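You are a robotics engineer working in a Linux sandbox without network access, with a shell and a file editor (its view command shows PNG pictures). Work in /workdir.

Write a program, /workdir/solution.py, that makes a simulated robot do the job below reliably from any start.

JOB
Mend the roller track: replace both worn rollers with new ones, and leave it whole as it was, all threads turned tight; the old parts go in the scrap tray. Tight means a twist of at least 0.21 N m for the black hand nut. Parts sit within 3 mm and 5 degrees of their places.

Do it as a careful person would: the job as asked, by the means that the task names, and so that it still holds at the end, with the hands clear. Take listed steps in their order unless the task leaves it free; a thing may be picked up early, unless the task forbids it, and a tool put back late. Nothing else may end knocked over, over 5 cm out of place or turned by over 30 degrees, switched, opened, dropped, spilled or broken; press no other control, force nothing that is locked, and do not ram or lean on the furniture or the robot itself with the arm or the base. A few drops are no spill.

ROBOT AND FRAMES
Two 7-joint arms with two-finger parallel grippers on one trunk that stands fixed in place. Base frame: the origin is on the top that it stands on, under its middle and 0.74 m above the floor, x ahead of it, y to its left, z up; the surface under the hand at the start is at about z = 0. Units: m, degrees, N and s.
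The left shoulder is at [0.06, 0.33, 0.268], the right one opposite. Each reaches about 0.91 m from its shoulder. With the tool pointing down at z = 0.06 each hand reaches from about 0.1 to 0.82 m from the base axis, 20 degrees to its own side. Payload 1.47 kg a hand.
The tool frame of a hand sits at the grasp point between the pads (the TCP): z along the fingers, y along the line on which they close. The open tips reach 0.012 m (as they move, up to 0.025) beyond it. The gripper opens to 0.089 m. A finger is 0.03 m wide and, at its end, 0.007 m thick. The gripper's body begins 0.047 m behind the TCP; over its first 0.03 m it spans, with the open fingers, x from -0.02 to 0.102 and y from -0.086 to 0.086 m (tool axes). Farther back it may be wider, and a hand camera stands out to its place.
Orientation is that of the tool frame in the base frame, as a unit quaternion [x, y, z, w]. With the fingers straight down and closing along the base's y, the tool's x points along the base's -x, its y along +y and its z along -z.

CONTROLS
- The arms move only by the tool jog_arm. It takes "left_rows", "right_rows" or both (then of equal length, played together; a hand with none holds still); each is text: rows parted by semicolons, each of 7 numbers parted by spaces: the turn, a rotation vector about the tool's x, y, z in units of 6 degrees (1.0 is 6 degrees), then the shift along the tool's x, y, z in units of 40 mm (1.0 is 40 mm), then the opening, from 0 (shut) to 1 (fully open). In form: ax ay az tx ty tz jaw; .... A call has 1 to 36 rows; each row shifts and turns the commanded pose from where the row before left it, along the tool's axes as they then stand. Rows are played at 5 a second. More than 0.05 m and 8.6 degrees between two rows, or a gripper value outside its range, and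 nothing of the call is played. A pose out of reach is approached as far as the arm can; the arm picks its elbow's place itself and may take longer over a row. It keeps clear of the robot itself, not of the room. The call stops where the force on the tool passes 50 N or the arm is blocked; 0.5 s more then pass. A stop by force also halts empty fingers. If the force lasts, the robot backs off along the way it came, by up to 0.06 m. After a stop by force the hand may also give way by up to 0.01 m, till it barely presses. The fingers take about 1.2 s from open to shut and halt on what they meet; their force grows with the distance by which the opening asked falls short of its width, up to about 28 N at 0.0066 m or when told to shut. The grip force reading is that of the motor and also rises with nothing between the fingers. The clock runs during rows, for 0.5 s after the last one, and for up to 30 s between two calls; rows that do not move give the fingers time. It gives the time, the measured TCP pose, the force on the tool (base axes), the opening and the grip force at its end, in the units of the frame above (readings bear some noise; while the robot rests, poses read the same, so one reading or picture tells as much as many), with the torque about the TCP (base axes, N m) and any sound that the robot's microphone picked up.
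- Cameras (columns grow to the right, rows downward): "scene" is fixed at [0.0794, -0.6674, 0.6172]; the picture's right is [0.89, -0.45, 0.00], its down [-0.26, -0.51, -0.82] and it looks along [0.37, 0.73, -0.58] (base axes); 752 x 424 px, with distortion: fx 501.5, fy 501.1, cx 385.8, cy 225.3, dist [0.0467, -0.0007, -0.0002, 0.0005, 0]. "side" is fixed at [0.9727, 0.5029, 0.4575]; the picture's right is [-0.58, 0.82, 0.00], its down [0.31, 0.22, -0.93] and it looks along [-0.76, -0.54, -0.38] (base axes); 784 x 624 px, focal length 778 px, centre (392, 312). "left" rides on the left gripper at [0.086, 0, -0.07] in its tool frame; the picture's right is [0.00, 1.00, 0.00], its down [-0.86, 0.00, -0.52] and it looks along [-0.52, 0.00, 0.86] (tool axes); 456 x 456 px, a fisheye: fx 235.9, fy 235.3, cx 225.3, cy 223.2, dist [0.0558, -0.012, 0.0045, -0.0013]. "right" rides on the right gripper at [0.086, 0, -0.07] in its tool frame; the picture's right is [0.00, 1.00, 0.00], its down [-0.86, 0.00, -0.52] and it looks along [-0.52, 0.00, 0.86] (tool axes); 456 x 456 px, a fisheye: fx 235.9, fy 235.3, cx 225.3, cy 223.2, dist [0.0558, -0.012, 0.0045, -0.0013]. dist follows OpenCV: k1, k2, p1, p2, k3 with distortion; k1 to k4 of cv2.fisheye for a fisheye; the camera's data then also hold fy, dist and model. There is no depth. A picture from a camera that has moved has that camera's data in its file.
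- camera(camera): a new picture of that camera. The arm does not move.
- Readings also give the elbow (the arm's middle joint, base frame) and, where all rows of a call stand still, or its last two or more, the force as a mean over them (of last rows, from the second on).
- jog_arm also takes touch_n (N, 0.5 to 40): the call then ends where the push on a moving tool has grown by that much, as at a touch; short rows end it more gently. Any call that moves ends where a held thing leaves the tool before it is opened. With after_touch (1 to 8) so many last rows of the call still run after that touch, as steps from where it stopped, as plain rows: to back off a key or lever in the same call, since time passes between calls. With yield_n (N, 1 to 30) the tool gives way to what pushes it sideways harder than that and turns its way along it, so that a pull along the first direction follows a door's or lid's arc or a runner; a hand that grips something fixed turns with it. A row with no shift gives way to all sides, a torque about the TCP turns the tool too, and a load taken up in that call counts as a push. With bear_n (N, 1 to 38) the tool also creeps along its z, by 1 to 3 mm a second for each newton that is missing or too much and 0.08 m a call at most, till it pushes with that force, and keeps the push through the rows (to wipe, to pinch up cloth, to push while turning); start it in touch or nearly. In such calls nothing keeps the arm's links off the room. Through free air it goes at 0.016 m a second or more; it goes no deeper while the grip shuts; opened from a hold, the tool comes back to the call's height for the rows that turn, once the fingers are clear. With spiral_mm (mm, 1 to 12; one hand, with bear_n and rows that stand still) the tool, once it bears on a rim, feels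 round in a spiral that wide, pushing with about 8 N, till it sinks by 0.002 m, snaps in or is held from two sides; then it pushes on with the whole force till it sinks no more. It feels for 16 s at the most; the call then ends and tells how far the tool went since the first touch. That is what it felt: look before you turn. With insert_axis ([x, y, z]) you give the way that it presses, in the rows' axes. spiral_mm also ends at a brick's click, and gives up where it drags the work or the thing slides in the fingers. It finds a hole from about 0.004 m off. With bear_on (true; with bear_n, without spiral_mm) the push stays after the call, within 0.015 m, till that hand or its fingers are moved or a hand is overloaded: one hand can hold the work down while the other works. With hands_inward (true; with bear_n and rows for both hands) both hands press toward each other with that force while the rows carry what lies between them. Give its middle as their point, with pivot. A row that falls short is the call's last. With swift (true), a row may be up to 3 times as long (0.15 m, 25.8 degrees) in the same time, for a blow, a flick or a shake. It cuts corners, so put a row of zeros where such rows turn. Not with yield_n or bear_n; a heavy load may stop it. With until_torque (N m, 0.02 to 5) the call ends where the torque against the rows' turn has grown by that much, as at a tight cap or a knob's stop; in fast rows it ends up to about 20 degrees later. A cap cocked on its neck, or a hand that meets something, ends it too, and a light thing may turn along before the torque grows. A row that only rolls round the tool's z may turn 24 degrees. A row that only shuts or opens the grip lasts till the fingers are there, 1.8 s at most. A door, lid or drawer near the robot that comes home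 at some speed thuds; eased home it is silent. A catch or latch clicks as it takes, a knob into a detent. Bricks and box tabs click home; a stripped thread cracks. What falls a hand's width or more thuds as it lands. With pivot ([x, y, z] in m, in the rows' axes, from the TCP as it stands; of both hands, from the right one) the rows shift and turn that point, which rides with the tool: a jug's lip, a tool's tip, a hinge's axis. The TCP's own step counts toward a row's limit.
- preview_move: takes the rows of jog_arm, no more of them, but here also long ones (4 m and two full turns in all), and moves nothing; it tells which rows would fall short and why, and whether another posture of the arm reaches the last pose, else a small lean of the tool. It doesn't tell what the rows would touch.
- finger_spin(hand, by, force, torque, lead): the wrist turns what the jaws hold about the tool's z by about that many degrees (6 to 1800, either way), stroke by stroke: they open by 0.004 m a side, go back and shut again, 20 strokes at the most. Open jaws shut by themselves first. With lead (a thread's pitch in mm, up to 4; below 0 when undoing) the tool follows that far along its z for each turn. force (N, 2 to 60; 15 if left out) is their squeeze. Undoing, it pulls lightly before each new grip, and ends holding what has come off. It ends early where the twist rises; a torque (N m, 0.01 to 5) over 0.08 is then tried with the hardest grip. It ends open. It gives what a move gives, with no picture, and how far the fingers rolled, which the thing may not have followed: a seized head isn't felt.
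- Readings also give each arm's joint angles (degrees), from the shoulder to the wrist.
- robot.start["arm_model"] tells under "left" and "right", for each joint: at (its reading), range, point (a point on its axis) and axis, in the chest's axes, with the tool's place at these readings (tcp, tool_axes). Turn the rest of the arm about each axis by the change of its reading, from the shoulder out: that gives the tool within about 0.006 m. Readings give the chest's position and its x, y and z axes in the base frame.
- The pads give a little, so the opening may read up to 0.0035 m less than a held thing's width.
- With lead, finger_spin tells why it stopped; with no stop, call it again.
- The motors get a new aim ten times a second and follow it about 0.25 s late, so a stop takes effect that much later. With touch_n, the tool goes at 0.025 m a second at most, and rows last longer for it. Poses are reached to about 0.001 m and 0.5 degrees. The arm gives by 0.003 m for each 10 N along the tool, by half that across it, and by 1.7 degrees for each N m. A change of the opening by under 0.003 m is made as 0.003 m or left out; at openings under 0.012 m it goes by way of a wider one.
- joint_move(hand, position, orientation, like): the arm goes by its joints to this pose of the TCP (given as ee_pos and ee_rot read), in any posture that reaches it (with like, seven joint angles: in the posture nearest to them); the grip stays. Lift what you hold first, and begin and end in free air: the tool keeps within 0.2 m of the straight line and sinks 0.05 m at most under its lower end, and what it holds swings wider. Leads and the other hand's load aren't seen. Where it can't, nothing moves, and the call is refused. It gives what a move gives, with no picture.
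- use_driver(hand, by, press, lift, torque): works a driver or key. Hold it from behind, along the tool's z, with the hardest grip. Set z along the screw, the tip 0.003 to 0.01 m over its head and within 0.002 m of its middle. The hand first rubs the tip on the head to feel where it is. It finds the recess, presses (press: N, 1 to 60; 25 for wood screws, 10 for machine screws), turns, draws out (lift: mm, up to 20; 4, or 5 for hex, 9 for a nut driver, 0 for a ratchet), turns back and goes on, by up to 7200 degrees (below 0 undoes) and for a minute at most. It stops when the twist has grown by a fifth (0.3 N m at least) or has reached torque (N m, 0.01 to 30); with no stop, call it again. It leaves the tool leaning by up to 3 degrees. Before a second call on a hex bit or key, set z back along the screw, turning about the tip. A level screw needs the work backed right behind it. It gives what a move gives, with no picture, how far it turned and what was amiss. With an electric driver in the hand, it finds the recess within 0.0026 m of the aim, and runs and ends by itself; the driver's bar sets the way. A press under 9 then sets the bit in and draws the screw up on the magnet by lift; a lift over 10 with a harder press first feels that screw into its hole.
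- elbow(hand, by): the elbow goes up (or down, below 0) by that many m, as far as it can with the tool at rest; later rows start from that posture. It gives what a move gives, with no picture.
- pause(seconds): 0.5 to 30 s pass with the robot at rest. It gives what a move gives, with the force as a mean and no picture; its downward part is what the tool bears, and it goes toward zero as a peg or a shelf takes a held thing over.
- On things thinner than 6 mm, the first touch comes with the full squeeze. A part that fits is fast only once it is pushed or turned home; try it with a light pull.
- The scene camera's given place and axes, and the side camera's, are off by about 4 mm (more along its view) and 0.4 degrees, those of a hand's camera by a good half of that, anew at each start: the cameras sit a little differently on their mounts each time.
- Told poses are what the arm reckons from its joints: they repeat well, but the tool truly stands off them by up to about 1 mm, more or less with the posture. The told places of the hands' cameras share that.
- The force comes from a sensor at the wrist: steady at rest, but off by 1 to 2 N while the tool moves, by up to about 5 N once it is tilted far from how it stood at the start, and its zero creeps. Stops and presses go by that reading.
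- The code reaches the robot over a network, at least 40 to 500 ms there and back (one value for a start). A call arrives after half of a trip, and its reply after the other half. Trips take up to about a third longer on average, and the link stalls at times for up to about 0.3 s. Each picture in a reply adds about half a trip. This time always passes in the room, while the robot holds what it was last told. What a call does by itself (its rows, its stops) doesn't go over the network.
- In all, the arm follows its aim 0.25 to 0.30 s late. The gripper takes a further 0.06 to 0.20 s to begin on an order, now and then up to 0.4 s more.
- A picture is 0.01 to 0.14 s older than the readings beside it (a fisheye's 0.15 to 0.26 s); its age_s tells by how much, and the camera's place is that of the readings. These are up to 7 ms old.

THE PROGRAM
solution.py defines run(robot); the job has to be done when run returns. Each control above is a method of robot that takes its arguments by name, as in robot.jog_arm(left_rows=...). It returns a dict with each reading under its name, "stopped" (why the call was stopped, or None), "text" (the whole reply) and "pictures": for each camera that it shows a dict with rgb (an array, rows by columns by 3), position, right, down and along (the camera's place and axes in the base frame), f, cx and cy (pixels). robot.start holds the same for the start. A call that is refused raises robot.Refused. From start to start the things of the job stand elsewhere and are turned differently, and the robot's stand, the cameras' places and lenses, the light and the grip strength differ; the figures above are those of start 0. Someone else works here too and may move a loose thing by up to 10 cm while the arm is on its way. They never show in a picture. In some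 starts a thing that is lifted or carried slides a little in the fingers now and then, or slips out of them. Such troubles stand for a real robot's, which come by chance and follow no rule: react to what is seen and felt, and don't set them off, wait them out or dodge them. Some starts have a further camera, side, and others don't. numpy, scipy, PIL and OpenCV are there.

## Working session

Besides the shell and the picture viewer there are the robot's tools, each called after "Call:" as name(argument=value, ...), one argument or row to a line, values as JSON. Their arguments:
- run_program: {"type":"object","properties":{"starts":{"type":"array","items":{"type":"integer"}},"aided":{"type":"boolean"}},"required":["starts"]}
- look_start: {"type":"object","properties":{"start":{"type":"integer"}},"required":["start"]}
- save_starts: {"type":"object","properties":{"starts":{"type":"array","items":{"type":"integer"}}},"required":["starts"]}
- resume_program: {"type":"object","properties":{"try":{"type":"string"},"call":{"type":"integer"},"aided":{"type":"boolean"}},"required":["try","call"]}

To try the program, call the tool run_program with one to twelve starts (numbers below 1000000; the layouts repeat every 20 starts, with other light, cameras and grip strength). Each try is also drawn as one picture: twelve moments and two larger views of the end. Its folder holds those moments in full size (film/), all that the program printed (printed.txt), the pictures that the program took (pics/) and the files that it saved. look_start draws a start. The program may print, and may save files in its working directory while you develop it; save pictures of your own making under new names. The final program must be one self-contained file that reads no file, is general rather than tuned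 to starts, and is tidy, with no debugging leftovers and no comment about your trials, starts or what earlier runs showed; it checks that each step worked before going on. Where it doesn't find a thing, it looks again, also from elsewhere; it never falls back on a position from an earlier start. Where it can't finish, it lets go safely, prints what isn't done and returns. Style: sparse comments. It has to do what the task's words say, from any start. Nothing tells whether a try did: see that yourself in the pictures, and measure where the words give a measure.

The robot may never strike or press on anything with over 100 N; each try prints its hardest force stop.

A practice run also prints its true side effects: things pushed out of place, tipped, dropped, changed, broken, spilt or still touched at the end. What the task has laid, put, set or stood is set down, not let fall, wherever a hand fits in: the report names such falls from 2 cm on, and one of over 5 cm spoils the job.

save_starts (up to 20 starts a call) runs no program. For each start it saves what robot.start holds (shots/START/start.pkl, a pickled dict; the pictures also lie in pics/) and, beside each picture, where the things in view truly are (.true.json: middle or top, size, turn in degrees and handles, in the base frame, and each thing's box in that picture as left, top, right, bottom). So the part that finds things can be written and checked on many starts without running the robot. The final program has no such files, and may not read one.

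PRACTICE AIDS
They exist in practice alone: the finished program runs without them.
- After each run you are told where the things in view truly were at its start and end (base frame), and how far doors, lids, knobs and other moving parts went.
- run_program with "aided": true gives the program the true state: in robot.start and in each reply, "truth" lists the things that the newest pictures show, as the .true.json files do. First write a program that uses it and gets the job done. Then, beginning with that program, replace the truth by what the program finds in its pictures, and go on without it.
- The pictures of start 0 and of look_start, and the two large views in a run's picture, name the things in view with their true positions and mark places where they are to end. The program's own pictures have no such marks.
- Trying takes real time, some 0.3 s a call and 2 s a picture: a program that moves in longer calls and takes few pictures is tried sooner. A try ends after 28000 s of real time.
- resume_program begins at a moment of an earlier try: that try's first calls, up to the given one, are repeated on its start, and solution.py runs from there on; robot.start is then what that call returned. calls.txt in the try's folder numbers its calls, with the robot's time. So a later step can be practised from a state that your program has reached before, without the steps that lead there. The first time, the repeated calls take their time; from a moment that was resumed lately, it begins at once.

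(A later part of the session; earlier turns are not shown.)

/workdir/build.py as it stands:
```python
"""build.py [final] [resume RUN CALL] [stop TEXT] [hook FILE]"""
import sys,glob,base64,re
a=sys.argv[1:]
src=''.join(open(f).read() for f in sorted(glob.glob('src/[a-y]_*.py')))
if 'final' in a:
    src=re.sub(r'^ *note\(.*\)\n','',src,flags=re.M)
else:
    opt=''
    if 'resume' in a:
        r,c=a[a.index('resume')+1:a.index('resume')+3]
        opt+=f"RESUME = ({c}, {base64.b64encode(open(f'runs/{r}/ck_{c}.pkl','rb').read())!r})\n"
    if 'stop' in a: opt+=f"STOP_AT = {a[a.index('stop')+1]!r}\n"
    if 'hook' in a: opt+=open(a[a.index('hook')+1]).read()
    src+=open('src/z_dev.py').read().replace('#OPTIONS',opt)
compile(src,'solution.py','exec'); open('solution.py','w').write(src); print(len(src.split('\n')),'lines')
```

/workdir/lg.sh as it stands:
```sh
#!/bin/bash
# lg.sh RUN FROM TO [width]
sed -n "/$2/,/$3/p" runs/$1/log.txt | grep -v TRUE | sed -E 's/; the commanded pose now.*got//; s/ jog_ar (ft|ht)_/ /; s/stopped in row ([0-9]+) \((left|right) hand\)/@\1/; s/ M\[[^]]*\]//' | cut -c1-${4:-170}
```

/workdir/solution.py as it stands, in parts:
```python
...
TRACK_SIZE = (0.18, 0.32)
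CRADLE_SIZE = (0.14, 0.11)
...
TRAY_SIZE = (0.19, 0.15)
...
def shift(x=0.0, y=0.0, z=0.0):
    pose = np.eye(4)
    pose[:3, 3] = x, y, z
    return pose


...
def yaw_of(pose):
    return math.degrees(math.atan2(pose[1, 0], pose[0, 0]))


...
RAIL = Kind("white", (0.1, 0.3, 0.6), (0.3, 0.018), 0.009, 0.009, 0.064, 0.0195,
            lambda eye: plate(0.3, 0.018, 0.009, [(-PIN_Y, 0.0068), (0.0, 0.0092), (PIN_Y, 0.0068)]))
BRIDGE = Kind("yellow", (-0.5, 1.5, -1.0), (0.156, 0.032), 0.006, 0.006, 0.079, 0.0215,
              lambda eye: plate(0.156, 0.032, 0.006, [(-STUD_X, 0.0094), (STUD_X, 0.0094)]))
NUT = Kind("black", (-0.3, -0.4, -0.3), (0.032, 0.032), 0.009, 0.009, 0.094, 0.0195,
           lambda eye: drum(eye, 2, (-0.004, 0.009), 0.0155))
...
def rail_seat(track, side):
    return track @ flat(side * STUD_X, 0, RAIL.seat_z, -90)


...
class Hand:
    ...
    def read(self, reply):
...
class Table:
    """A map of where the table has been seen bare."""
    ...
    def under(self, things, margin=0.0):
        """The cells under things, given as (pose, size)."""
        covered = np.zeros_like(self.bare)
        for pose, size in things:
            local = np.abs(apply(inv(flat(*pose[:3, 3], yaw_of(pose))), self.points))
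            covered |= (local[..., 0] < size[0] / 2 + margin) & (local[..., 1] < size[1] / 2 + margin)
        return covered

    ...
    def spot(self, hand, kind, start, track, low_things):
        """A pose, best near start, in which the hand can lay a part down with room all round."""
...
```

View /workdir/my/a.png

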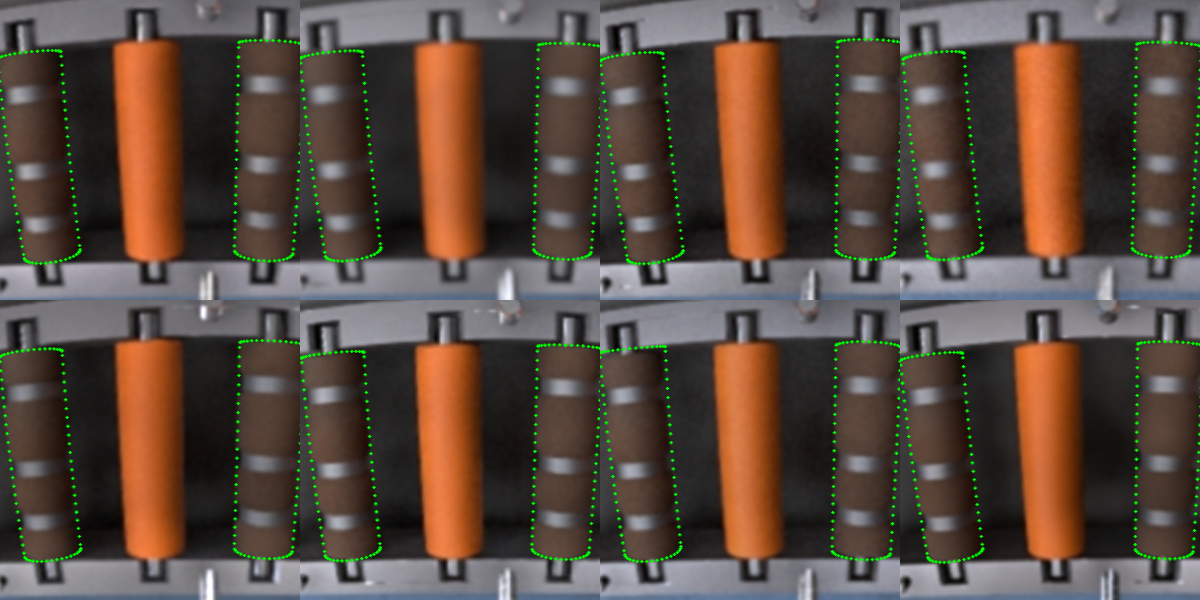

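```bash
cd /workdir && python3 build.py && (python3 -m pyflakes solution.py || true); nproc; cat > t6.py <<'E'
import zlib,pickle,glob,sys,time
src=''.join(open(f).read() for f in sorted(glob.glob('src/[a-y]_*.py')))
exec(src)
def note(*a): pass
class H(Hand):
    def __init__(s): s.base=shift(0.06,0.33)
ims=[]
for run in sorted(glob.glob('runs/010*')+glob.glob('runs/009*')):
    cks=sorted(glob.glob(run+'/ck_*.pkl'),key=lambda f:int(f.split('_')[-1][:-4]))
    if len(cks)<2: continue
    root,objs=pickle.loads(zlib.decompress(open(cks[1],'rb').read()))
    J=[d for c,d in objs.values() if c=='Job'][0]; T=Table(); T.bare=ndimage.binary_closing([d for c,d in objs.values() if c=='Table'][0]['bare'])
    low=[(J['tray'],TRAY_SIZE),(J['cradle'],CRADLE_SIZE)]; tr=J['track']; out=[]; t=time.time()
    im=np.dstack([T.bare*120]*3).astype(np.uint8); im[T.under(low+[(tr,TRACK_SIZE)])]=(0,0,200)
    for k,seat in ((RAIL,rail_seat(tr,-1)),(RAIL,rail_seat(tr,1)),(BRIDGE,tr),(NUT,tr@shift(-.059)),(NUT,tr@shift(.059))):
        s=T.spot(H(),k,seat,tr,low); low+=[(s,k.size),(s,(0.04,0.09))]; out.append((*(s[:2,3]*1000).round().astype(int).tolist(),round(yaw_of(s))))
        im[T.under([(s,k.size)])]=(255,255,255); im[T.under([(s@shift(0.08),(0.015,0.015))])]=(0,255,0)
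    print(run[5:],out,round(time.time()-t,1)); ims.append(im[60:270,40:][::-1,::-1].copy())
while len(ims)%4: ims.append(ims[0]*0)
cv2.imwrite('my/a.png',np.vstack([np.hstack(ims[i:i+4]) for i in range(0,len(ims),4)]))
E
python3 t6.py
```

```text
1105 lines
2
009_start0 [(530, 440, -70), (320, 560, -40), (395, 635, -60), (335, 440, -10), (425, 425, 70)] 1.1
009_start1 [(395, 395, -100), (575, 395, -60), (290, 560, 0), (485, 365, 0), (575, 560, 10)] 1.1
009_start3 [(365, 470, -10), (365, 605, -30), (155, 620, -40), (530, 620, -30), (275, 575, 20)] 1.1
009_start5 [(455, 590, -40), (230, 635, -20), (470, 725, -40), (575, 575, 60), (305, 740, -50)] 1.1
009_start7 [(305, 575, 0), (410, 680, -30), (200, 680, 0), (305, -190, 0), (485, 545, 120)] 1.0
009_start8 [(365, 470, -90), (530, 530, -60), (245, 605, -40), (425, 560, 0), (485, 455, 50)] 0.9
010_start10 [(365, 485, -10), (455, 590, -40), (260, 605, 0), (560, 620, 0), (455, 515, 90)] 0.8
010_start11 [(380, 455, -50), (380, 605, -40), (515, 620, -60), (515, 440, 90), (230, 605, -40)] 1.7
010_start13 [(365, 455, -90), (170, 590, -30), (470, 530, 120), (470, 380, 100), (365, 230, 90)] 2.0
010_start14 [(335, 530, -30), (335, 665, -30), (110, 665, 0), (500, 680, -50), (290, 605, 50)] 2.7
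010_start15 [(230, 620, -50), (485, 665, -30), (605, 485, 120), (350, 635, -30), (260, 740, -50)] 1.0
010_start16 [(410, 560, -50), (215, 620, -50), (485, 665, 0), (365, 470, -80), (305, 590, 30)] 1.1
010_start17 [(410, 545, -40), (185, 635, -40), (530, 605, -30), (395, 680, -60), (335, 515, 0)] 0.8
010_start18 [(380, 440, -10), (470, 545, -40), (290, 560, -10), (575, 575, 20), (485, 650, -70)] 0.8
010_start19 [(320, 545, -40), (320, 665, -30), (110, 605, -30), (425, 530, 50), (335, 440, 60)] 2.2
010_start9 [(380, 485, -60), (485, 575, -80), (185, 650, 0), (380, 650, 10), (260, 545, 30)] 0.8
python3.13: No module named pyflakes
```

View /workdir/my/a.png

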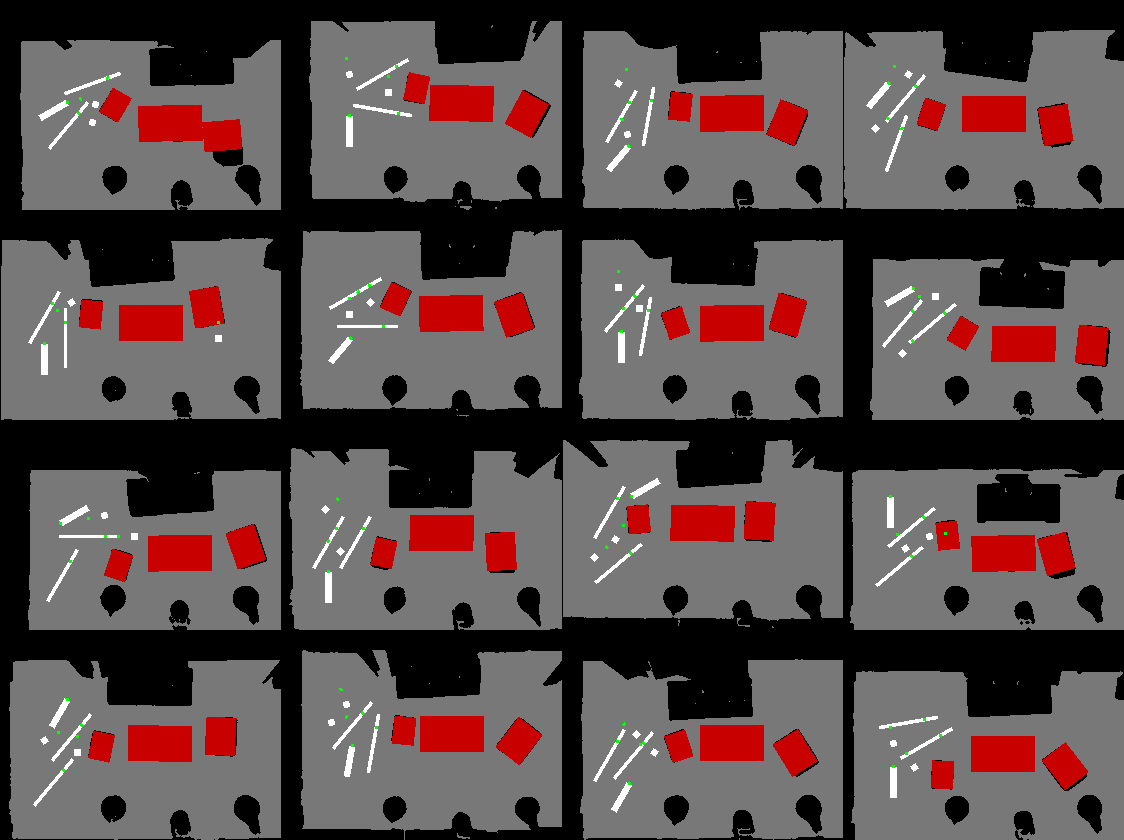

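Call:
run_program(
  starts=[0,1,9,11,12,13,16,18,6,4],
  aided=true,
)

```text
start 0: the program ran to its end; ended at 1224 s after 346 calls; force stops 0; side effects: none; picture: runs/011_start0/film.png
truly, at the start (base frame, m): orange roller middle [0.33, 0.18, 0.046], turned -90.0 degrees; orange roller middle [0.437, 0.354, 0.025], turned -120.0 degrees; orange roller middle [0.33, 0.076, 0.046], turned -90.0 degrees; orange roller middle [0.407, 0.302, 0.025], turned -120.0 degrees; orange roller middle [0.33, -0.028, 0.046], turned -90.0 degrees; orange roller middle [0.33, -0.08, 0.046], turned -90.0 degrees; white guide rail middle [0.271, 0.05, 0.064], turned -90.0 degrees; white guide rail middle [0.389, 0.05, 0.064], turned -90.0 degrees; yellow sensor bridge middle [0.33, 0.05, 0.089], turned -90.0 degrees; black hand nut middle [0.271, 0.05, 0.094], turned -90.0 degrees; black hand nut middle [0.389, 0.05, 0.094], turned -90.0 degrees; worn roller middle [0.33, 0.128, 0.046], turned -90.0 degrees; worn roller middle [0.33, 0.024, 0.046], turned -90.0 degrees; scrap top [0.247, -0.226, 0.004], turned -85.0 degrees; leaflet middle [0.614, -0.054, 0.133], turned -88.0 degrees; scrap tray middle [0.247, -0.226, 0.018], turned -85.0 degrees
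truly, at the end (base frame, m): orange roller middle [0.33, 0.18, 0.046], turned -90.0 degrees; orange roller middle [0.33, 0.128, 0.046], turned -90.0 degrees; orange roller middle [0.33, 0.076, 0.046], turned -90.0 degrees; orange roller middle [0.33, 0.024, 0.046], turned -90.0 degrees; orange roller middle [0.33, -0.028, 0.046], turned -90.0 degrees; orange roller middle [0.33, -0.08, 0.046], turned -90.0 degrees; white guide rail middle [0.271, 0.049, 0.064], turned -90.0 degrees; white guide rail middle [0.389, 0.049, 0.064], turned -90.0 degrees; yellow sensor bridge middle [0.33, 0.05, 0.089], turned -90.0 degrees; black hand nut middle [0.271, 0.05, 0.094], turned -123.0 degrees; black hand nut middle [0.389, 0.05, 0.094], turned -115.0 degrees; worn roller middle [0.249, -0.254, 0.018], turned -85.0 degrees; worn roller middle [0.245, -0.199, 0.018], turned -85.0 degrees; scrap top [0.247, -0.226, 0.004], turned -85.0 degrees
The track is mended.

start 1: the program ran to its end; ended at 1241 s after 377 calls; force stops 0; side effects: none; picture: runs/011_start1/film.png
truly, at the start (base frame, m): orange roller middle [0.43, 0.13, 0.046], turned -90.0 degrees; orange roller middle [0.506, 0.257, 0.025], turned -100.0 degrees; orange roller middle [0.43, 0.026, 0.046], turned -90.0 degrees; orange roller middle [0.495, 0.198, 0.025], turned -100.0 degrees; orange roller middle [0.43, -0.078, 0.046], turned -90.0 degrees; orange roller middle [0.43, -0.13, 0.046], turned -90.0 degrees; white guide rail middle [0.371, 0.0, 0.064], turned -90.0 degrees; white guide rail middle [0.489, 0.0, 0.064], turned -90.0 degrees; yellow sensor bridge middle [0.43, 0.0, 0.089], turned -90.0 degrees; black hand nut middle [0.371, 0.0, 0.094], turned -90.0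 degrees; black hand nut middle [0.489, 0.0, 0.094], turned -90.0 degrees; worn roller middle [0.43, 0.078, 0.046], turned -90.0 degrees; worn roller middle [0.43, -0.026, 0.046], turned -90.0 degrees; scrap top [0.38, -0.324, 0.004], turned -120.0 degrees; scrap tray middle [0.38, -0.324, 0.018], turned -120.0 degrees; leaflet middle [0.724, -0.085, 0.133], turned -87.0 degrees
truly, at the end (base frame, m): orange roller middle [0.43, 0.13, 0.046], turned -90.0 degrees; orange roller middle [0.43, -0.026, 0.046], turned -90.0 degrees; orange roller middle [0.43, 0.026, 0.046], turned -90.0 degrees; orange roller middle [0.43, 0.078, 0.046], turned -90.0 degrees; orange roller middle [0.43, -0.078, 0.046], turned -90.0 degrees; orange roller middle [0.43, -0.13, 0.046], turned -90.0 degrees; white guide rail middle [0.371, -0.001, 0.064], turned -90.0 degrees; white guide rail middle [0.489, -0.001, 0.064], turned -90.0 degrees; yellow sensor bridge middle [0.43, 0.0, 0.089], turned -90.0 degrees; black hand nut middle [0.371, 0.0, 0.094], turned -126.0 degrees; black hand nut middle [0.489, 0.0, 0.094], turned -131.0 degrees; worn roller middle [0.368, -0.348, 0.018], turned -119.0 degrees; worn roller middle [0.396, -0.299, 0.018], turned -119.0 degrees; scrap top [0.38, -0.324, 0.004], turned -120.0 degrees
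While trying to fit the second new roller: the second new roller does not sit in its place
The track is mended.

start 9: the program ran to its end; ended at 1379 s after 357 calls; force stops 0; side effects: none; picture: runs/011_start9/film.png
truly, at the start (base frame, m): orange roller middle [0.33, 0.23, 0.046], turned -90.0 degrees; orange roller middle [0.228, 0.432, 0.025], turned -93.0 degrees; orange roller middle [0.33, 0.126, 0.046], turned -90.0 degrees; orange roller middle [0.224, 0.372, 0.025], turned -93.0 degrees; orange roller middle [0.33, 0.022, 0.046], turned -90.0 degrees; orange roller middle [0.33, -0.03, 0.046], turned -90.0 degrees; white guide rail middle [0.271, 0.1, 0.064], turned -90.0 degrees; white guide rail middle [0.389, 0.1, 0.064], turned -90.0 degrees; yellow sensor bridge middle [0.33, 0.1, 0.089], turned -90.0 degrees; black hand nut middle [0.271, 0.1, 0.094], turned -90.0 degrees; black hand nut middle [0.389, 0.1, 0.094], turned -90.0 degrees; worn roller middle [0.33, 0.178, 0.046], turned -90.0 degrees; worn roller middle [0.33, 0.074, 0.046], turned -90.0 degrees; scrap top [0.266, -0.203, 0.004], turned -54.0 degrees; roller cradle middle [0.226, 0.402, 0.014], turned -93.0 degrees; scrap tray middle [0.266, -0.203, 0.018], turned -54.0 degrees
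truly, at the end (base frame, m): orange roller middle [0.33, 0.23, 0.046], turned -90.0 degrees; orange roller middle [0.33, 0.178, 0.046], turned -90.0 degrees; orange roller middle [0.33, 0.126, 0.046], turned -90.0 degrees; orange roller middle [0.331, 0.074, 0.046], turned -90.0 degrees; orange roller middle [0.33, 0.022, 0.046], turned -90.0 degrees; orange roller middle [0.33, -0.03, 0.046], turned -90.0 degrees; white guide rail middle [0.271, 0.1, 0.064], turned -90.0 degrees; white guide rail middle [0.389, 0.1, 0.064], turned -90.0 degrees; yellow sensor bridge middle [0.33, 0.1, 0.089], turned -90.0 degrees; black hand nut middle [0.271, 0.1, 0.094], turned -125.0 degrees; black hand nut middle [0.389, 0.1, 0.094], turned -132.0 degrees; worn roller middle [0.249, -0.179, 0.018], turned -54.0 degrees; worn roller middle [0.283, -0.224, 0.018], turned -54.0 degrees; scrap top [0.266, -0.203, 0.004], turned -54.0 degrees; roller cradle middle [0.226, 0.402, 0.014], turned -93.0 degrees
While trying to take off the bridge: the bridge has slipped out of the fingers
The track is mended.

start 11: the program ran to its end; ended at 1246 s after 346 calls; force stops 0; side effects: none; picture: runs/011_start11/film.png
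truly, at the start (base frame, m): orange roller middle [0.28, 0.13, 0.046], turned -90.0 degrees; orange roller middle [0.346, 0.325, 0.025], turned -121.0 degrees; orange roller middle [0.28, 0.026, 0.046], turned -90.0 degrees; orange roller middle [0.315, 0.273, 0.025], turned -121.0 degrees; orange roller middle [0.28, -0.078, 0.046], turned -90.0 degrees; orange roller middle [0.28, -0.13, 0.046], turned -90.0 degrees; white guide rail middle [0.221, 0.0, 0.064], turned -90.0 degrees; white guide rail middle [0.339, 0.0, 0.064], turned -90.0 degrees; yellow sensor bridge middle [0.28, 0.0, 0.089], turned -90.0 degrees; black hand nut middle [0.221, 0.0, 0.094], turned -90.0 degrees; black hand nut middle [0.339, 0.0, 0.094], turned -90.0 degrees; worn roller middle [0.28, 0.078, 0.046], turned -90.0 degrees; worn roller middle [0.28, -0.026, 0.046], turned -90.0 degrees; scrap top [0.274, -0.339, 0.004], turned -96.0 degrees; leaflet middle [0.553, 0.006, 0.133], turned -92.0 degrees; scrap tray middle [0.274, -0.339, 0.018], turned -96.0 degrees
truly, at the end (base frame, m): orange roller middle [0.28, 0.13, 0.046], turned -90.0 degrees; orange roller middle [0.281, -0.026, 0.046], turned -90.0 degrees; orange roller middle [0.28, 0.026, 0.046], turned -90.0 degrees; orange roller middle [0.281, 0.078, 0.046], turned -90.0 degrees; orange roller middle [0.28, -0.078, 0.046], turned -90.0 degrees; orange roller middle [0.28, -0.13, 0.046], turned -90.0 degrees; white guide rail middle [0.221, 0.0, 0.064], turned -90.0 degrees; white guide rail middle [0.34, -0.001, 0.064], turned -90.0 degrees; yellow sensor bridge middle [0.281, -0.001, 0.089], turned -90.0 degrees; black hand nut middle [0.221, 0.0, 0.094], turned -108.0 degrees; black hand nut middle [0.339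, 0.0, 0.094], turned -120.0 degrees; worn roller middle [0.27, -0.366, 0.018], turned -96.0 degrees; worn roller middle [0.276, -0.31, 0.018], turned -96.0 degrees; scrap top [0.274, -0.339, 0.004], turned -96.0 degrees; circlip carton middle [0.6, -0.635, 0.045], turned -98.0 degrees; scrap tray middle [0.274, -0.339, 0.018], turned -96.0 degrees
The track is mended.

start 12: the program ran to its end; ended at 434 s after 192 calls; force stops 0; side effects: none; picture: runs/011_start12/film.png
truly, at the start (base frame, m): orange roller middle [0.28, 0.23, 0.046], turned -90.0 degrees; orange roller middle [0.219, 0.429, 0.025], turned -71.0 degrees; orange roller middle [0.28, 0.126, 0.046], turned -90.0 degrees; orange roller middle [0.239, 0.373, 0.025], turned -71.0 degrees; orange roller middle [0.28, 0.022, 0.046], turned -90.0 degrees; orange roller middle [0.28, -0.03, 0.046], turned -90.0 degrees; white guide rail middle [0.221, 0.1, 0.064], turned -90.0 degrees; white guide rail middle [0.339, 0.1, 0.064], turned -90.0 degrees; yellow sensor bridge middle [0.28, 0.1, 0.089], turned -90.0 degrees; black hand nut middle [0.221, 0.1, 0.094], turned -90.0 degrees; black hand nut middle [0.339, 0.1, 0.094], turned -90.0 degrees; worn roller middle [0.28, 0.178, 0.046], turned -90.0 degrees; worn roller middle [0.28, 0.074, 0.046], turned -90.0 degrees; scrap top [0.21, -0.178, 0.004], turned -110.0 degrees; leaflet middle [0.487, 0.175, 0.133], turned -88.0 degrees; scrap tray middle [0.21, -0.178, 0.018], turned -110.0 degrees
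truly, at the end (base frame, m): orange roller middle [0.28, 0.23, 0.046], turned -90.0 degrees; orange roller middle [0.219, 0.429, 0.025], turned -71.0 degrees; orange roller middle [0.28, 0.126, 0.046], turned -90.0 degrees; orange roller middle [0.239, 0.373, 0.025], turned -71.0 degrees; orange roller middle [0.28, 0.022, 0.046], turned -90.0 degrees; orange roller middle [0.28, -0.03, 0.046], turned -90.0 degrees; white guide rail middle [0.221, 0.1, 0.064], turned -90.0 degrees; white guide rail middle [0.339, 0.1, 0.064], turned -90.0 degrees; yellow sensor bridge middle [0.28, 0.1, 0.089], turned -90.0 degrees; black hand nut middle [0.221, 0.1, 0.094], turned -90.0 degrees; black hand nut middle [0.339, 0.1, 0.094], turned -90.0 degrees; worn roller middle [0.28, 0.178, 0.046], turned -90.0 degrees; worn roller middle [0.28, 0.074, 0.046], turned -90.0 degrees; scrap top [0.21, -0.178, 0.004], turned -110.0 degrees; leaflet middle [0.487, 0.175, 0.133], turned -88.0 degrees; scrap tray middle [0.21, -0.178, 0.018], turned -110.0 degrees
While trying to find the track, the tray and the new rollers: there is no room on the table to lay a part down
While trying to find the track, the tray and the new rollers: there is no room on the table to lay a part down
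While trying to find the track, the tray and the new rollers: there is no room on the table to lay a part down
While trying to find the track, the tray and the new rollers: there is no room on the table to lay a part down
While trying to find the track, the tray and the new rollers: there is no room on the table to lay a part down
While trying to find the track, the tray and the new rollers: there is no room on the table to lay a part down
Not done: find the track, the tray and the new rollers; take off the near nut; take off the far nut; take off the bridge; take off the near rail; take off the far rail; find the worn rollers; scrap the first worn roller; scrap the second worn roller; fit the first new roller; fit the second new roller; fit the far rail; fit the near rail; fit the bridge; tighten the near nut; tighten the far nut; check the finished track

start 13: the program ran to its end; ended at 1444 s after 399 calls; force stops 0; side effects: none; picture: runs/011_start13/film.png
truly, at the start (base frame, m): orange roller middle [0.28, 0.13, 0.046], turned -90.0 degrees; orange roller middle [0.232, 0.331, 0.025], turned -106.0 degrees; orange roller middle [0.28, 0.026, 0.046], turned -90.0 degrees; orange roller middle [0.215, 0.273, 0.025], turned -106.0 degrees; orange roller middle [0.28, -0.078, 0.046], turned -90.0 degrees; orange roller middle [0.28, -0.13, 0.046], turned -90.0 degrees; white guide rail middle [0.221, 0.0, 0.064], turned -90.0 degrees; white guide rail middle [0.339, 0.0, 0.064], turned -90.0 degrees; yellow sensor bridge middle [0.28, 0.0, 0.089], turned -90.0 degrees; black hand nut middle [0.221, 0.0, 0.094], turned -90.0 degrees; black hand nut middle [0.339, 0.0, 0.094], turned -90.0 degrees; worn roller middle [0.28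, 0.078, 0.046], turned -90.0 degrees; worn roller middle [0.28, -0.026, 0.046], turned -90.0 degrees; scrap top [0.318, -0.326, 0.004], turned -71.0 degrees; scrap tray middle [0.318, -0.326, 0.018], turned -71.0 degrees; leaflet middle [0.57, 0.049, 0.133], turned -86.0 degrees
truly, at the end (base frame, m): orange roller middle [0.28, 0.13, 0.046], turned -90.0 degrees; orange roller middle [0.28, -0.026, 0.046], turned -90.0 degrees; orange roller middle [0.28, 0.026, 0.046], turned -90.0 degrees; orange roller middle [0.281, 0.078, 0.046], turned -90.0 degrees; orange roller middle [0.28, -0.078, 0.046], turned -90.0 degrees; orange roller middle [0.28, -0.13, 0.046], turned -90.0 degrees; white guide rail middle [0.221, -0.001, 0.064], turned -90.0 degrees; white guide rail middle [0.339, -0.001, 0.064], turned -90.0 degrees; yellow sensor bridge middle [0.28, 0.0, 0.089], turned -90.0 degrees; black hand nut middle [0.221, 0.0, 0.094], turned -125.0 degrees; black hand nut middle [0.339, 0.0, 0.094], turned -129.0 degrees; worn roller middle [0.308, -0.299, 0.018], turned -71.0 degrees; worn roller middle [0.326, -0.353, 0.018], turned -71.0 degrees; scrap top [0.318, -0.326, 0.004], turned -71.0 degrees; circlip carton middle [0.6, -0.635, 0.045], turned -98.0 degrees; scrap tray middle [0.318, -0.326, 0.018], turned -71.0 degrees
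While trying to fit the near rail: something is in the way of the fingers at the near rail
While trying to fit the near rail: the near rail does not sit in its place
The track is mended.

start 16: the program ran to its end; ended at 1292 s after 357 calls; force stops 0; side effects: none; picture: runs/011_start16/film.png
truly, at the start (base frame, m): orange roller middle [0.28, 0.23, 0.046], turned -90.0 degrees; orange roller middle [0.368, 0.405, 0.025], turned -82.0 degrees; orange roller middle [0.28, 0.126, 0.046], turned -90.0 degrees; orange roller middle [0.377, 0.345, 0.025], turned -82.0 degrees; orange roller middle [0.28, 0.022, 0.046], turned -90.0 degrees; orange roller middle [0.28, -0.03, 0.046], turned -90.0 degrees; white guide rail middle [0.221, 0.1, 0.064], turned -90.0 degrees; white guide rail middle [0.339, 0.1, 0.064], turned -90.0 degrees; yellow sensor bridge middle [0.28, 0.1, 0.089], turned -90.0 degrees; black hand nut middle [0.221, 0.1, 0.094], turned -90.0 degrees; black hand nut middle [0.339, 0.1, 0.094], turned -90.0 degrees; worn roller middle [0.28, 0.178, 0.046], turned -90.0 degrees; worn roller middle [0.28, 0.074, 0.046], turned -90.0 degrees; scrap top [0.28, -0.167, 0.004], turned -76.0 degrees; leaflet middle [0.529, 0.027, 0.133], turned -90.0 degrees; roller cradle middle [0.373, 0.375, 0.014], turned -82.0 degrees
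truly, at the end (base frame, m): orange roller middle [0.28, 0.23, 0.046], turned -90.0 degrees; orange roller middle [0.281, 0.074, 0.046], turned -90.0 degrees; orange roller middle [0.28, 0.126, 0.046], turned -90.0 degrees; orange roller middle [0.279, 0.178, 0.046], turned -90.0 degrees; orange roller middle [0.28, 0.022, 0.046], turned -90.0 degrees; orange roller middle [0.28, -0.03, 0.046], turned -90.0 degrees; white guide rail middle [0.221, 0.1, 0.064], turned -90.0 degrees; white guide rail middle [0.339, 0.099, 0.064], turned -90.0 degrees; yellow sensor bridge middle [0.28, 0.099, 0.089], turned -90.0 degrees; black hand nut middle [0.221, 0.1, 0.094], turned -116.0 degrees; black hand nut middle [0.339, 0.1, 0.094], turned -128.0 degrees; worn roller middle [0.274, -0.139, 0.018], turned -76.0 degrees; worn roller middle [0.286, -0.193, 0.018], turned -76.0 degrees; scrap top [0.28, -0.167, 0.004], turned -76.0 degrees; roller cradle middle [0.373, 0.375, 0.014], turned -82.0 degrees; circlip carton middle [0.6, -0.535, 0.045], turned -98.0 degrees
The track is mended.

start 18: the program ran to its end; ended at 1266 s after 360 calls; force stops 0; side effects: none; picture: runs/011_start18/film.png
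truly, at the start (base frame, m): orange roller middle [0.43, 0.18, 0.046], turned -90.0 degrees; orange roller middle [0.453, 0.319, 0.025], turned -97.0 degrees; orange roller middle [0.43, 0.076, 0.046], turned -90.0 degrees; orange roller middle [0.445, 0.259, 0.025], turned -97.0 degrees; orange roller middle [0.43, -0.028, 0.046], turned -90.0 degrees; orange roller middle [0.43, -0.08, 0.046], turned -90.0 degrees; white guide rail middle [0.371, 0.05, 0.064], turned -90.0 degrees; white guide rail middle [0.489, 0.05, 0.064], turned -90.0 degrees; yellow sensor bridge middle [0.43, 0.05, 0.089], turned -90.0 degrees; black hand nut middle [0.371, 0.05, 0.094], turned -90.0 degrees; black hand nut middle [0.489, 0.05, 0.094], turned -90.0 degrees; worn roller middle [0.43, 0.128, 0.046], turned -90.0 degrees; worn roller middle [0.43, 0.024, 0.046], turned -90.0 degrees; scrap top [0.396, -0.282, 0.004], turned -127.0 degrees; roller cradle middle [0.449, 0.289, 0.014], turned -97.0 degrees; leaflet middle [0.706, 0.118, 0.133], turned -88.0 degrees
truly, at the end (base frame, m): orange roller middle [0.43, 0.18, 0.046], turned -90.0 degrees; orange roller middle [0.431, 0.128, 0.046], turned -90.0 degrees; orange roller middle [0.43, 0.076, 0.046], turned -90.0 degrees; orange roller middle [0.43, 0.024, 0.046], turned -90.0 degrees; orange roller middle [0.43, -0.028, 0.046], turned -90.0 degrees; orange roller middle [0.43, -0.08, 0.046], turned -90.0 degrees; white guide rail middle [0.372, 0.05, 0.064], turned -90.0 degrees; white guide rail middle [0.489, 0.05, 0.064], turned -90.0 degrees; yellow sensor bridge middle [0.431, 0.05, 0.089], turned -90.0 degrees; black hand nut middle [0.371, 0.05, 0.094], turned -140.0 degrees; black hand nut middle [0.489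, 0.05, 0.094], turned -120.0 degrees; worn roller middle [0.418, -0.26, 0.018], turned -128.0 degrees; worn roller middle [0.384, -0.305, 0.018], turned -128.0 degrees; scrap top [0.396, -0.282, 0.004], turned -127.0 degrees
While trying to take off the far rail: the far rail has slipped out of the fingers
The track is mended.

start 6: the program ran to its end; ended at 1227 s after 345 calls; force stops 0; side effects: none; picture: runs/011_start6/film.png
truly, at the start (base frame, m): orange roller middle [0.33, 0.18, 0.046], turned -90.0 degrees; orange roller middle [0.242, 0.36, 0.025], turned -76.0 degrees; orange roller middle [0.33, 0.076, 0.046], turned -90.0 degrees; orange roller middle [0.257, 0.302, 0.025], turned -76.0 degrees; orange roller middle [0.33, -0.028, 0.046], turned -90.0 degrees; orange roller middle [0.33, -0.08, 0.046], turned -90.0 degrees; white guide rail middle [0.271, 0.05, 0.064], turned -90.0 degrees; white guide rail middle [0.389, 0.05, 0.064], turned -90.0 degrees; yellow sensor bridge middle [0.33, 0.05, 0.089], turned -90.0 degrees; black hand nut middle [0.271, 0.05, 0.094], turned -90.0 degrees; black hand nut middle [0.389, 0.05, 0.094], turned -90.0 degrees; worn roller middle [0.33, 0.128, 0.046], turned -90.0 degrees; worn roller middle [0.33, 0.024, 0.046], turned -90.0 degrees; scrap top [0.267, -0.23, 0.004], turned -96.0 degrees; leaflet middle [0.582, 0.021, 0.133], turned -92.0 degrees; roller cradle middle [0.25, 0.331, 0.014], turned -76.0 degrees
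truly, at the end (base frame, m): orange roller middle [0.33, 0.18, 0.046], turned -90.0 degrees; orange roller middle [0.33, 0.024, 0.046], turned -90.0 degrees; orange roller middle [0.33, 0.076, 0.046], turned -90.0 degrees; orange roller middle [0.33, 0.128, 0.046], turned -90.0 degrees; orange roller middle [0.33, -0.028, 0.046], turned -90.0 degrees; orange roller middle [0.33, -0.08, 0.046], turned -90.0 degrees; white guide rail middle [0.271, 0.049, 0.064], turned -90.0 degrees; white guide rail middle [0.389, 0.049, 0.064], turned -90.0 degrees; yellow sensor bridge middle [0.33, 0.051, 0.089], turned -90.0 degrees; black hand nut middle [0.271, 0.05, 0.094], turned -112.0 degrees; black hand nut middle [0.389, 0.05, 0.094], turned -114.0 degrees; worn roller middle [0.271, -0.202, 0.018], turned -96.0 degrees; worn roller middle [0.264, -0.258, 0.018], turned -96.0 degrees; scrap top [0.267, -0.23, 0.004], turned -96.0 degrees; roller cradle middle [0.25, 0.331, 0.014], turned -76.0 degrees
The track is mended.

start 4: the program ran to its end; ended at 1318 s after 347 calls; force stops 0; side effects: none; picture: runs/011_start4/film.png
truly, at the start (base frame, m): orange roller middle [0.43, 0.18, 0.046], turned -90.0 degrees; orange roller middle [0.331, 0.323, 0.025], turned -104.0 degrees; orange roller middle [0.43, 0.076, 0.046], turned -90.0 degrees; orange roller middle [0.316, 0.265, 0.025], turned -104.0 degrees; orange roller middle [0.43, -0.028, 0.046], turned -90.0 degrees; orange roller middle [0.43, -0.08, 0.046], turned -90.0 degrees; white guide rail middle [0.371, 0.05, 0.064], turned -90.0 degrees; white guide rail middle [0.489, 0.05, 0.064], turned -90.0 degrees; yellow sensor bridge middle [0.43, 0.05, 0.089], turned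 -90.0 degrees; black hand nut middle [0.371, 0.05, 0.094], turned -90.0 degrees; black hand nut middle [0.489, 0.05, 0.094], turned -90.0 degrees; worn roller middle [0.43, 0.128, 0.046], turned -90.0 degrees; worn roller middle [0.43, 0.024, 0.046], turned -90.0 degrees; scrap top [0.345, -0.236, 0.004], turned -114.0 degrees; roller cradle middle [0.324, 0.294, 0.014], turned -104.0 degrees; scrap tray middle [0.345, -0.236, 0.018], turned -114.0 degrees
truly, at the end (base frame, m): orange roller middle [0.43, 0.18, 0.046], turned -90.0 degrees; orange roller middle [0.431, 0.128, 0.046], turned -90.0 degrees; orange roller middle [0.43, 0.076, 0.046], turned -90.0 degrees; orange roller middle [0.43, 0.024, 0.046], turned -90.0 degrees; orange roller middle [0.43, -0.028, 0.046], turned -90.0 degrees; orange roller middle [0.43, -0.08, 0.046], turned -90.0 degrees; white guide rail middle [0.371, 0.049, 0.064], turned -90.0 degrees; white guide rail middle [0.489, 0.049, 0.064], turned -90.0 degrees; yellow sensor bridge middle [0.431, 0.05, 0.089], turned -90.0 degrees; black hand nut middle [0.371, 0.05, 0.094], turned -115.0 degrees; black hand nut middle [0.489, 0.05, 0.094], turned -123.0 degrees; worn roller middle [0.356, -0.211, 0.018], turned -114.0 degrees; worn roller middle [0.334, -0.262, 0.018], turned -114.0 degrees; scrap top [0.345, -0.236, 0.004], turned -114.0 degrees
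The track is mended.
```

```bash
cd /workdir; ./lg.sh 011_start1 'STEP fit the second new' 'STEP fit the far' 170 | grep -v ' l rows=[0-9]* <' ; echo; ./lg.sh 011_start13 'STEP fit the near rail' 'STEP fit the bridge' 170 | grep -v ' l rows=[0-9]* <'
```

```text
## STEP fit the second new roller at call 196 cpu 17.156
201 [674] l camera  <502.3 194.6 83.5 | 0.2 0.1 -12.0> F[0.1, 0.1, 0.1] w0.0455 g0 q[ 16 129  -7]  
## locate second new roller <502.0 194.0 25.0 | 0.0 0.0 -12.0> <495.3 198.5 24.8 | 0.0 0.1 -10.3> 0.817
204 [676] l camera  <495.2 198.6 83.3 | 0.2 0.1 -10.6> F[0.2, 0.0, 0.3] w0.0455 g0 q[ 14 130  -5]  
## locate second new roller <495.3 198.5 24.8 | 0.0 0.1 -10.3> <495.6 198.5 24.8 | -0.0 0.0 -10.3> 0.829
206 [679] l rows=8,touch_n=4.0 <495.9 198.6 38.2 | 0.2 0.2 -10.0> F[0.2, 0.1, -0.1] w0.0455 g0 q[ 22 131 -10]  
213 [687] l camera  <430.7 78.4 98.7 | -0.2 -0.1 -0.1> F[0.2, 0.2, -1.1] w0.0275 g27 q[ 10 132  27]  
## in hand second new roller <-0.2 0.0 -13.6 | 0.0 0.0 0.0> <0.4 -0.2 -12.5 | 0.0 0.1 0.1> 0.719
##    level <-1.4 -0.3 -13.6 | -0.0 -0.0 0.1> 0.719
216 [693] l rows=16,touch_n=3.0 <431.6 78.3 59.3 | 0.2 -0.1 -0.1> F[0.3, 0.0, 0.1] w0.0275 g28 q[ 16 132  22] @16: TOUCH 
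## insert second new roller 0 <-0.1 0.0 -0.3 | 0.2 -0.1 -0.0>
220 [696] l camera  <431.2 79.0 98.7 | 0.3 -0.1 -0.1> F[0.0, 0.2, 0.2] w0.0395 g0 q[ 10 132  27]  
## seated second new roller <-9.0 0.1 -8.1 | -0.0 -1.0 -0.0> 0.866
## TROUBLE fit the second new roller the second new roller does not sit in its place
## STEP fit the second new roller at call 221 cpu 17.690
224 [701] l camera  <430.7 78.7 220.6 | -0.2 0.1 -0.2> F[-0.1, 0.0, 0.1] w0.0887 g0 q[ -5 122  36]  
## candidate 0.994 <428.3 -26.0 50.0 | 0.0 0.0 0.0> <426.0 -28.8 40.4 | -0.0 -3.1 1.3> 0.915 0.210
## candidate 0.986 <428.3 -76.0 50.0 | 0.0 0.0 0.0> <426.9 -81.1 41.4 | -0.1 -3.2 2.2> 0.890 0.210
## candidate 0.952 <428.3 -128.0 50.0 | 0.0 0.0 0.0> <427.6 -132.9 43.0 | -0.1 -3.7 3.6> 0.927 0.210
## candidate 0.929 <428.3 26.0 50.0 | 0.0 0.0 0.0> <426.4 24.9 40.3 | -0.0 -2.8 0.7> 0.902 0.205
## candidate 0.921 <430.3 78.0 50.0 | 0.0 0.0 0.0> <427.2 78.5 40.0 | -0.0 -2.2 0.0> 0.890 0.205
## candidate 0.913 <428.3 128.0 50.0 | 0.0 0.0 0.0> <426.5 131.4 41.2 | 0.0 -3.4 -0.7> 0.890 0.206
## candidate 0.459 <462.3 -102.0 50.0 | 0.0 0.0 90.0> <462.9 -91.8 41.0 | 0.1 6.4 91.5> 0.354 0.170
## candidate 0.453 <396.3 -102.0 50.0 | 0.0 0.0 90.0> <393.1 -88.3 46.8 | 0.0 1.5 91.3> 0.220 0.240
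## candidate 0.879 <406.3 138.0 10.0 | 0.0 0.0 0.0> <425.5 132.1 37.9 | 0.0 -1.8 -0.3> 0.902 0.206
## candidate 0.874 <406.3 78.0 10.0 | 0.0 0.0 0.0> <426.3 78.4 37.3 | 0.0 -1.0 -0.1> 0.890 0.205
## candidate 0.868 <424.3 18.0 10.0 | 0.0 0.0 0.0> <425.6 24.3 37.4 | -0.0 -1.4 0.3> 0.878 0.205
## candidate 0.790 <424.3 -44.0 10.0 | 0.0 0.0 0.0> <425.5 -29.9 37.8 | -0.0 -1.6 0.8> 0.890 0.210
## candidate 0.650 <424.3 -104.0 10.0 | 0.0 0.0 0.0> <424.7 -84.7 35.9 | -0.0 -1.9 1.3> 0.854 0.210
## candidate 0.646 <424.3 -164.0 10.0 | 0.0 0.0 0.0> <425.2 -143.3 31.2 | -0.0 0.1 -0.0> 0.756 0.215
## candidate 0.482 <456.3 -132.0 10.0 | 0.0 0.0 90.0> <457.6 -138.4 3.3 | 0.1 -10.6 88.9> 0.488 0.180
## candidate 0.482 <374.3 -132.0 10.0 | 0.0 0.0 90.0> <369.7 -136.6 5.5 | 0.7 -11.0 83.2> 0.451 0.270
227 [706] l camera  <426.7 78.7 98.4 | -0.1 -1.9 -0.2> F[0.0, 0.2, 0.2] w0.046 g0 q[  7 134  31]  
## locate second new roller <427.2 78.5 40.0 | -0.0 -2.2 0.0> <430.7 78.4 45.7 | 0.0 -0.6 -0.0> 0.860
230 [709] l camera  <430.4 77.5 103.3 | -0.3 -0.5 -0.1> F[-0.2, 0.3, 0.3] w0.046 g0 q[  8 132  28]  
## locate second new roller <430.7 78.4 45.7 | 0.0 -0.6 -0.0> <431.1 78.3 46.1 | 0.0 0.1 -0.0> 0.817
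232 [712] l rows=8,touch_n=4.0 <431.2 78.2 58.7 | -0.0 0.2 -0.1> F[0.1, 0.2, 0.2] w0.046 g0 q[ 16 132  22]  
237 [717] l camera  <430.5 78.6 97.8 | -0.1 0.2 -0.1> F[0.0, 0.3, -1.0] w0.0275 g28 q[ 10 132  27]  
## in hand second new roller <-0.3 0.0 -12.9 | 0.0 0.0 0.0> <0.0 -0.4 -13.0 | 0.0 -0.0 0.0> 0.823
##    level <0.7 -0.4 -12.9 | 0.0 -0.0 -0.0> 0.677
242 [725] l rows=16,touch_n=3.0 <429.9 78.3 59.0 | -0.1 0.2 0.3> F[-0.1, -0.3, 0.0] w0.0275 g28 q[ 15 133  23] @16: TOUCH 
## insert second new roller 0 <0.3 -0.1 0.1 | -0.1 0.2 0.3>
246 [728] l camera  <429.6 79.0 98.4 | -0.1 0.2 0.3> F[0.0, 0.2, 0.1] w0.0395 g0 q[  9 132  28]  
## seated second new roller <-1.0 0.1 -0.3 | -0.0 -0.0 0.3> 0.793
## STEP fit the far rail at call 246 cpu 21.682

## STEP fit the near rail at call 251 cpu 24.553
256 [847] l camera  <365.0 454.3 73.4 | 0.0 -0.2 -90.4> F[-0.2, 0.3, -0.1] w0.0355 g0 q[-71 150 -61]  
## locate near rail <365.0 455.0 9.0 | 0.0 0.0 -90.0> <365.4 454.6 9.1 | -0.0 0.0 -90.2> 1.000
258 [852] l rows=8,touch_n=4.0 <365.2 454.2 34.8 | 0.0 -0.2 -90.4> F[-0.5, 0.0, 0.2] w0.0355 g0 q[-72 150 -60] @8: TOUCH 
## TROUBLE fit the near rail something is in the way of the fingers at the near rail
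## STEP fit the near rail at call 259 cpu 24.647
263 [858] l camera  <365.0 405.0 73.3 | -0.0 0.2 -90.3> F[-0.3, 0.1, -0.1] w0.0355 g0 q[-68 153 -53]  
## locate near rail <365.4 454.6 9.1 | -0.0 0.0 -90.2> <366.3 454.5 9.1 | -0.0 0.0 -90.3> 0.010
267 [864] l camera  <365.4 454.4 219.5 | 0.0 -0.2 -90.3> F[-0.3, 0.4, -0.2] w0.0883 g0 q[-69 139 -65]  
## candidate 0.888 <317.4 748.6 60.0 | 0.0 0.0 -180.0> <317.5 746.3 59.9 | 0.0 0.0 -179.1> 0.471 0.010
## candidate 0.881 <395.4 374.6 60.0 | 0.0 0.0 -90.0> <402.0 407.0 16.2 | -0.0 -1.7 -90.0> 0.815 0.172
## candidate 0.978 <403.4 408.6 10.0 | 0.0 0.0 -90.0> <403.1 409.1 8.7 | -0.0 -0.1 -89.7> 1.000 0.175
271 [874] l camera  <403.9 359.3 73.5 | 0.2 -0.0 -89.5> F[-0.3, 0.4, 0.0] w0.0355 g0 q[-61 148 -46]  
## locate near rail <403.1 409.1 8.7 | -0.0 -0.1 -89.7> <403.0 409.0 9.1 | -0.0 0.1 -89.7> 1.000
273 [878] l rows=7,touch_n=4.0 <403.3 359.1 28.5 | 0.2 -0.0 -89.5> F[-0.3, 0.1, -0.1] w0.0353 g0 q[-60 148 -43]  
276 [881] l camera  <403.2 359.1 28.5 | 0.2 -0.0 -89.7> F[-0.3, -0.1, 0.0] w0.018 g28 q[-60 148 -43]  
282 [892] l camera  <221.0 -49.8 141.9 | 0.2 0.0 -90.1> F[-0.5, 0.2, -1.2] w0.018 g28 q[-13 136 -10]  
## in hand near rail <-49.9 0.0 -19.4 | 0.0 0.0 0.0> <-49.8 -0.0 -19.3 | 0.0 0.2 0.0> 1.000
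##    level <-49.8 -0.0 -19.4 | -0.0 0.0 0.0> 1.000
287 [903] l rows=26,touch_n=3.0 <221.1 -50.0 83.6 | 0.0 0.0 -90.2> F[-0.6, -0.2, -1.0] w0.018 g28 q[-15 139  -6] @26: TOUCH 
## insert near rail 0 <0.4 0.2 -0.2 | -0.0 0.0 -0.0>
291 [908] l camera  <221.2 -50.0 123.9 | -0.2 0.2 -90.2> F[-0.4, 0.4, -0.2] w0.0305 g0 q[-13 137 -10]  
## seated near rail <2.1 0.5 2.5 | -0.0 -0.9 -0.2> 0.912
## TROUBLE fit the near rail the near rail does not sit in its place
## STEP fit the near rail at call 292 cpu 30.011
295 [913] l camera  <221.0 0.6 219.5 | 0.0 0.0 -90.5> F[-0.4, 0.1, 0.1] w0.0883 g0 q[-34 136  -2]  
## candidate 0.944 <221.0 2.2 60.0 | 0.0 0.0 -90.0> <221.6 0.2 63.9 | 0.0 -0.1 -90.3> 0.975 0.175
## candidate 0.935 <341.0 -1.8 60.0 | 0.0 0.0 -90.0> <339.7 -0.5 63.5 | 0.0 0.3 -89.9> 0.907 0.141
## candidate 0.628 <435.0 -63.8 60.0 | 0.0 0.0 -86.0> <430.7 -57.5 59.5 | 0.0 1.3 -85.0> 0.084 0.055
## candidate 0.498 <483.0 130.2 60.0 | 0.0 0.0 -116.0> <484.7 131.7 63.1 | 0.0 -0.7 -116.5> 0.259 0.000
## candidate 0.830 <223.0 -15.8 10.0 | 0.0 0.0 -90.0> <222.3 -6.5 27.5 | 0.0 -6.4 -90.4> 0.551 0.175
## candidate 0.811 <369.0 -15.8 10.0 | 0.0 0.0 -90.0> <355.0 -4.8 36.6 | 0.5 -9.7 -95.7> 0.664 0.127
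## candidate 0.514 <481.0 -77.8 10.0 | 0.0 0.0 -86.0> <486.6 -72.5 7.2 | 0.2 -6.2 -88.9> 0.198 0.005
## candidate 0.498 <223.0 194.2 10.0 | 0.0 0.0 -90.0> <223.0 168.3 32.0 | 0.0 -2.1 -90.3> 0.373 0.173
## candidate 0.475 <365.0 194.2 10.0 | 0.0 0.0 -88.0> <361.0 185.8 -0.5 | 0.1 7.2 -86.3> 0.233 0.105
## candidate 0.414 <467.0 132.2 10.0 | 0.0 0.0 -86.0> <473.0 144.5 1.6 | 0.0 -0.4 -86.4> 0.507 0.000
298 [922] l camera  <221.8 0.2 128.5 | -0.1 -0.2 -90.5> F[-0.2, 0.1, -0.1] w0.036 g0 q[-26 145  -3]  
## locate near rail <221.6 0.2 63.9 | 0.0 -0.1 -90.3> <221.5 0.1 64.0 | 0.0 0.0 -90.3> 0.960
300 [926] l rows=8,touch_n=4.0 <222.2 0.4 83.3 | -0.2 0.0 -90.0> F[-0.4, 0.1, 0.1] w0.036 g0 q[-17 148  -6]  
303 [929] l camera  <221.8 0.5 83.3 | -0.2 0.0 -90.0> F[-2.3, 0.4, 0.2] w0.018 g28 q[-18 148  -6]  
307 [935] l camera  <220.5 0.8 141.9 | -0.2 0.0 -90.0> F[-0.6, 0.2, -1.3] w0.018 g28 q[-27 144  -2]  
## in hand near rail <0.4 0.0 -19.3 | 0.0 0.0 0.0> <0.2 -0.0 -19.4 | -0.0 -0.8 -0.2> 1.000
##    level <0.2 -0.1 -19.3 | 0.0 0.0 -0.1> 1.000
309 [943] l rows=26,touch_n=3.0 <221.3 0.3 83.4 | 0.2 0.1 -90.0> F[-0.6, 0.0, -0.6] w0.018 g28 q[-17 148  -6] @26: TOUCH 
## insert near rail 0 <0.2 0.3 -0.2 | 0.2 0.1 -0.0>
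313 [948] l camera  <220.8 0.7 123.4 | 0.3 -0.0 -90.0> F[-0.2, 0.3, -0.2] w0.0295 g0 q[-24 146  -3]  
## seated near rail <0.7 0.6 -0.1 | -0.0 0.0 0.0> 0.953
## STEP fit the bridge at call 313 cpu 35.099
```

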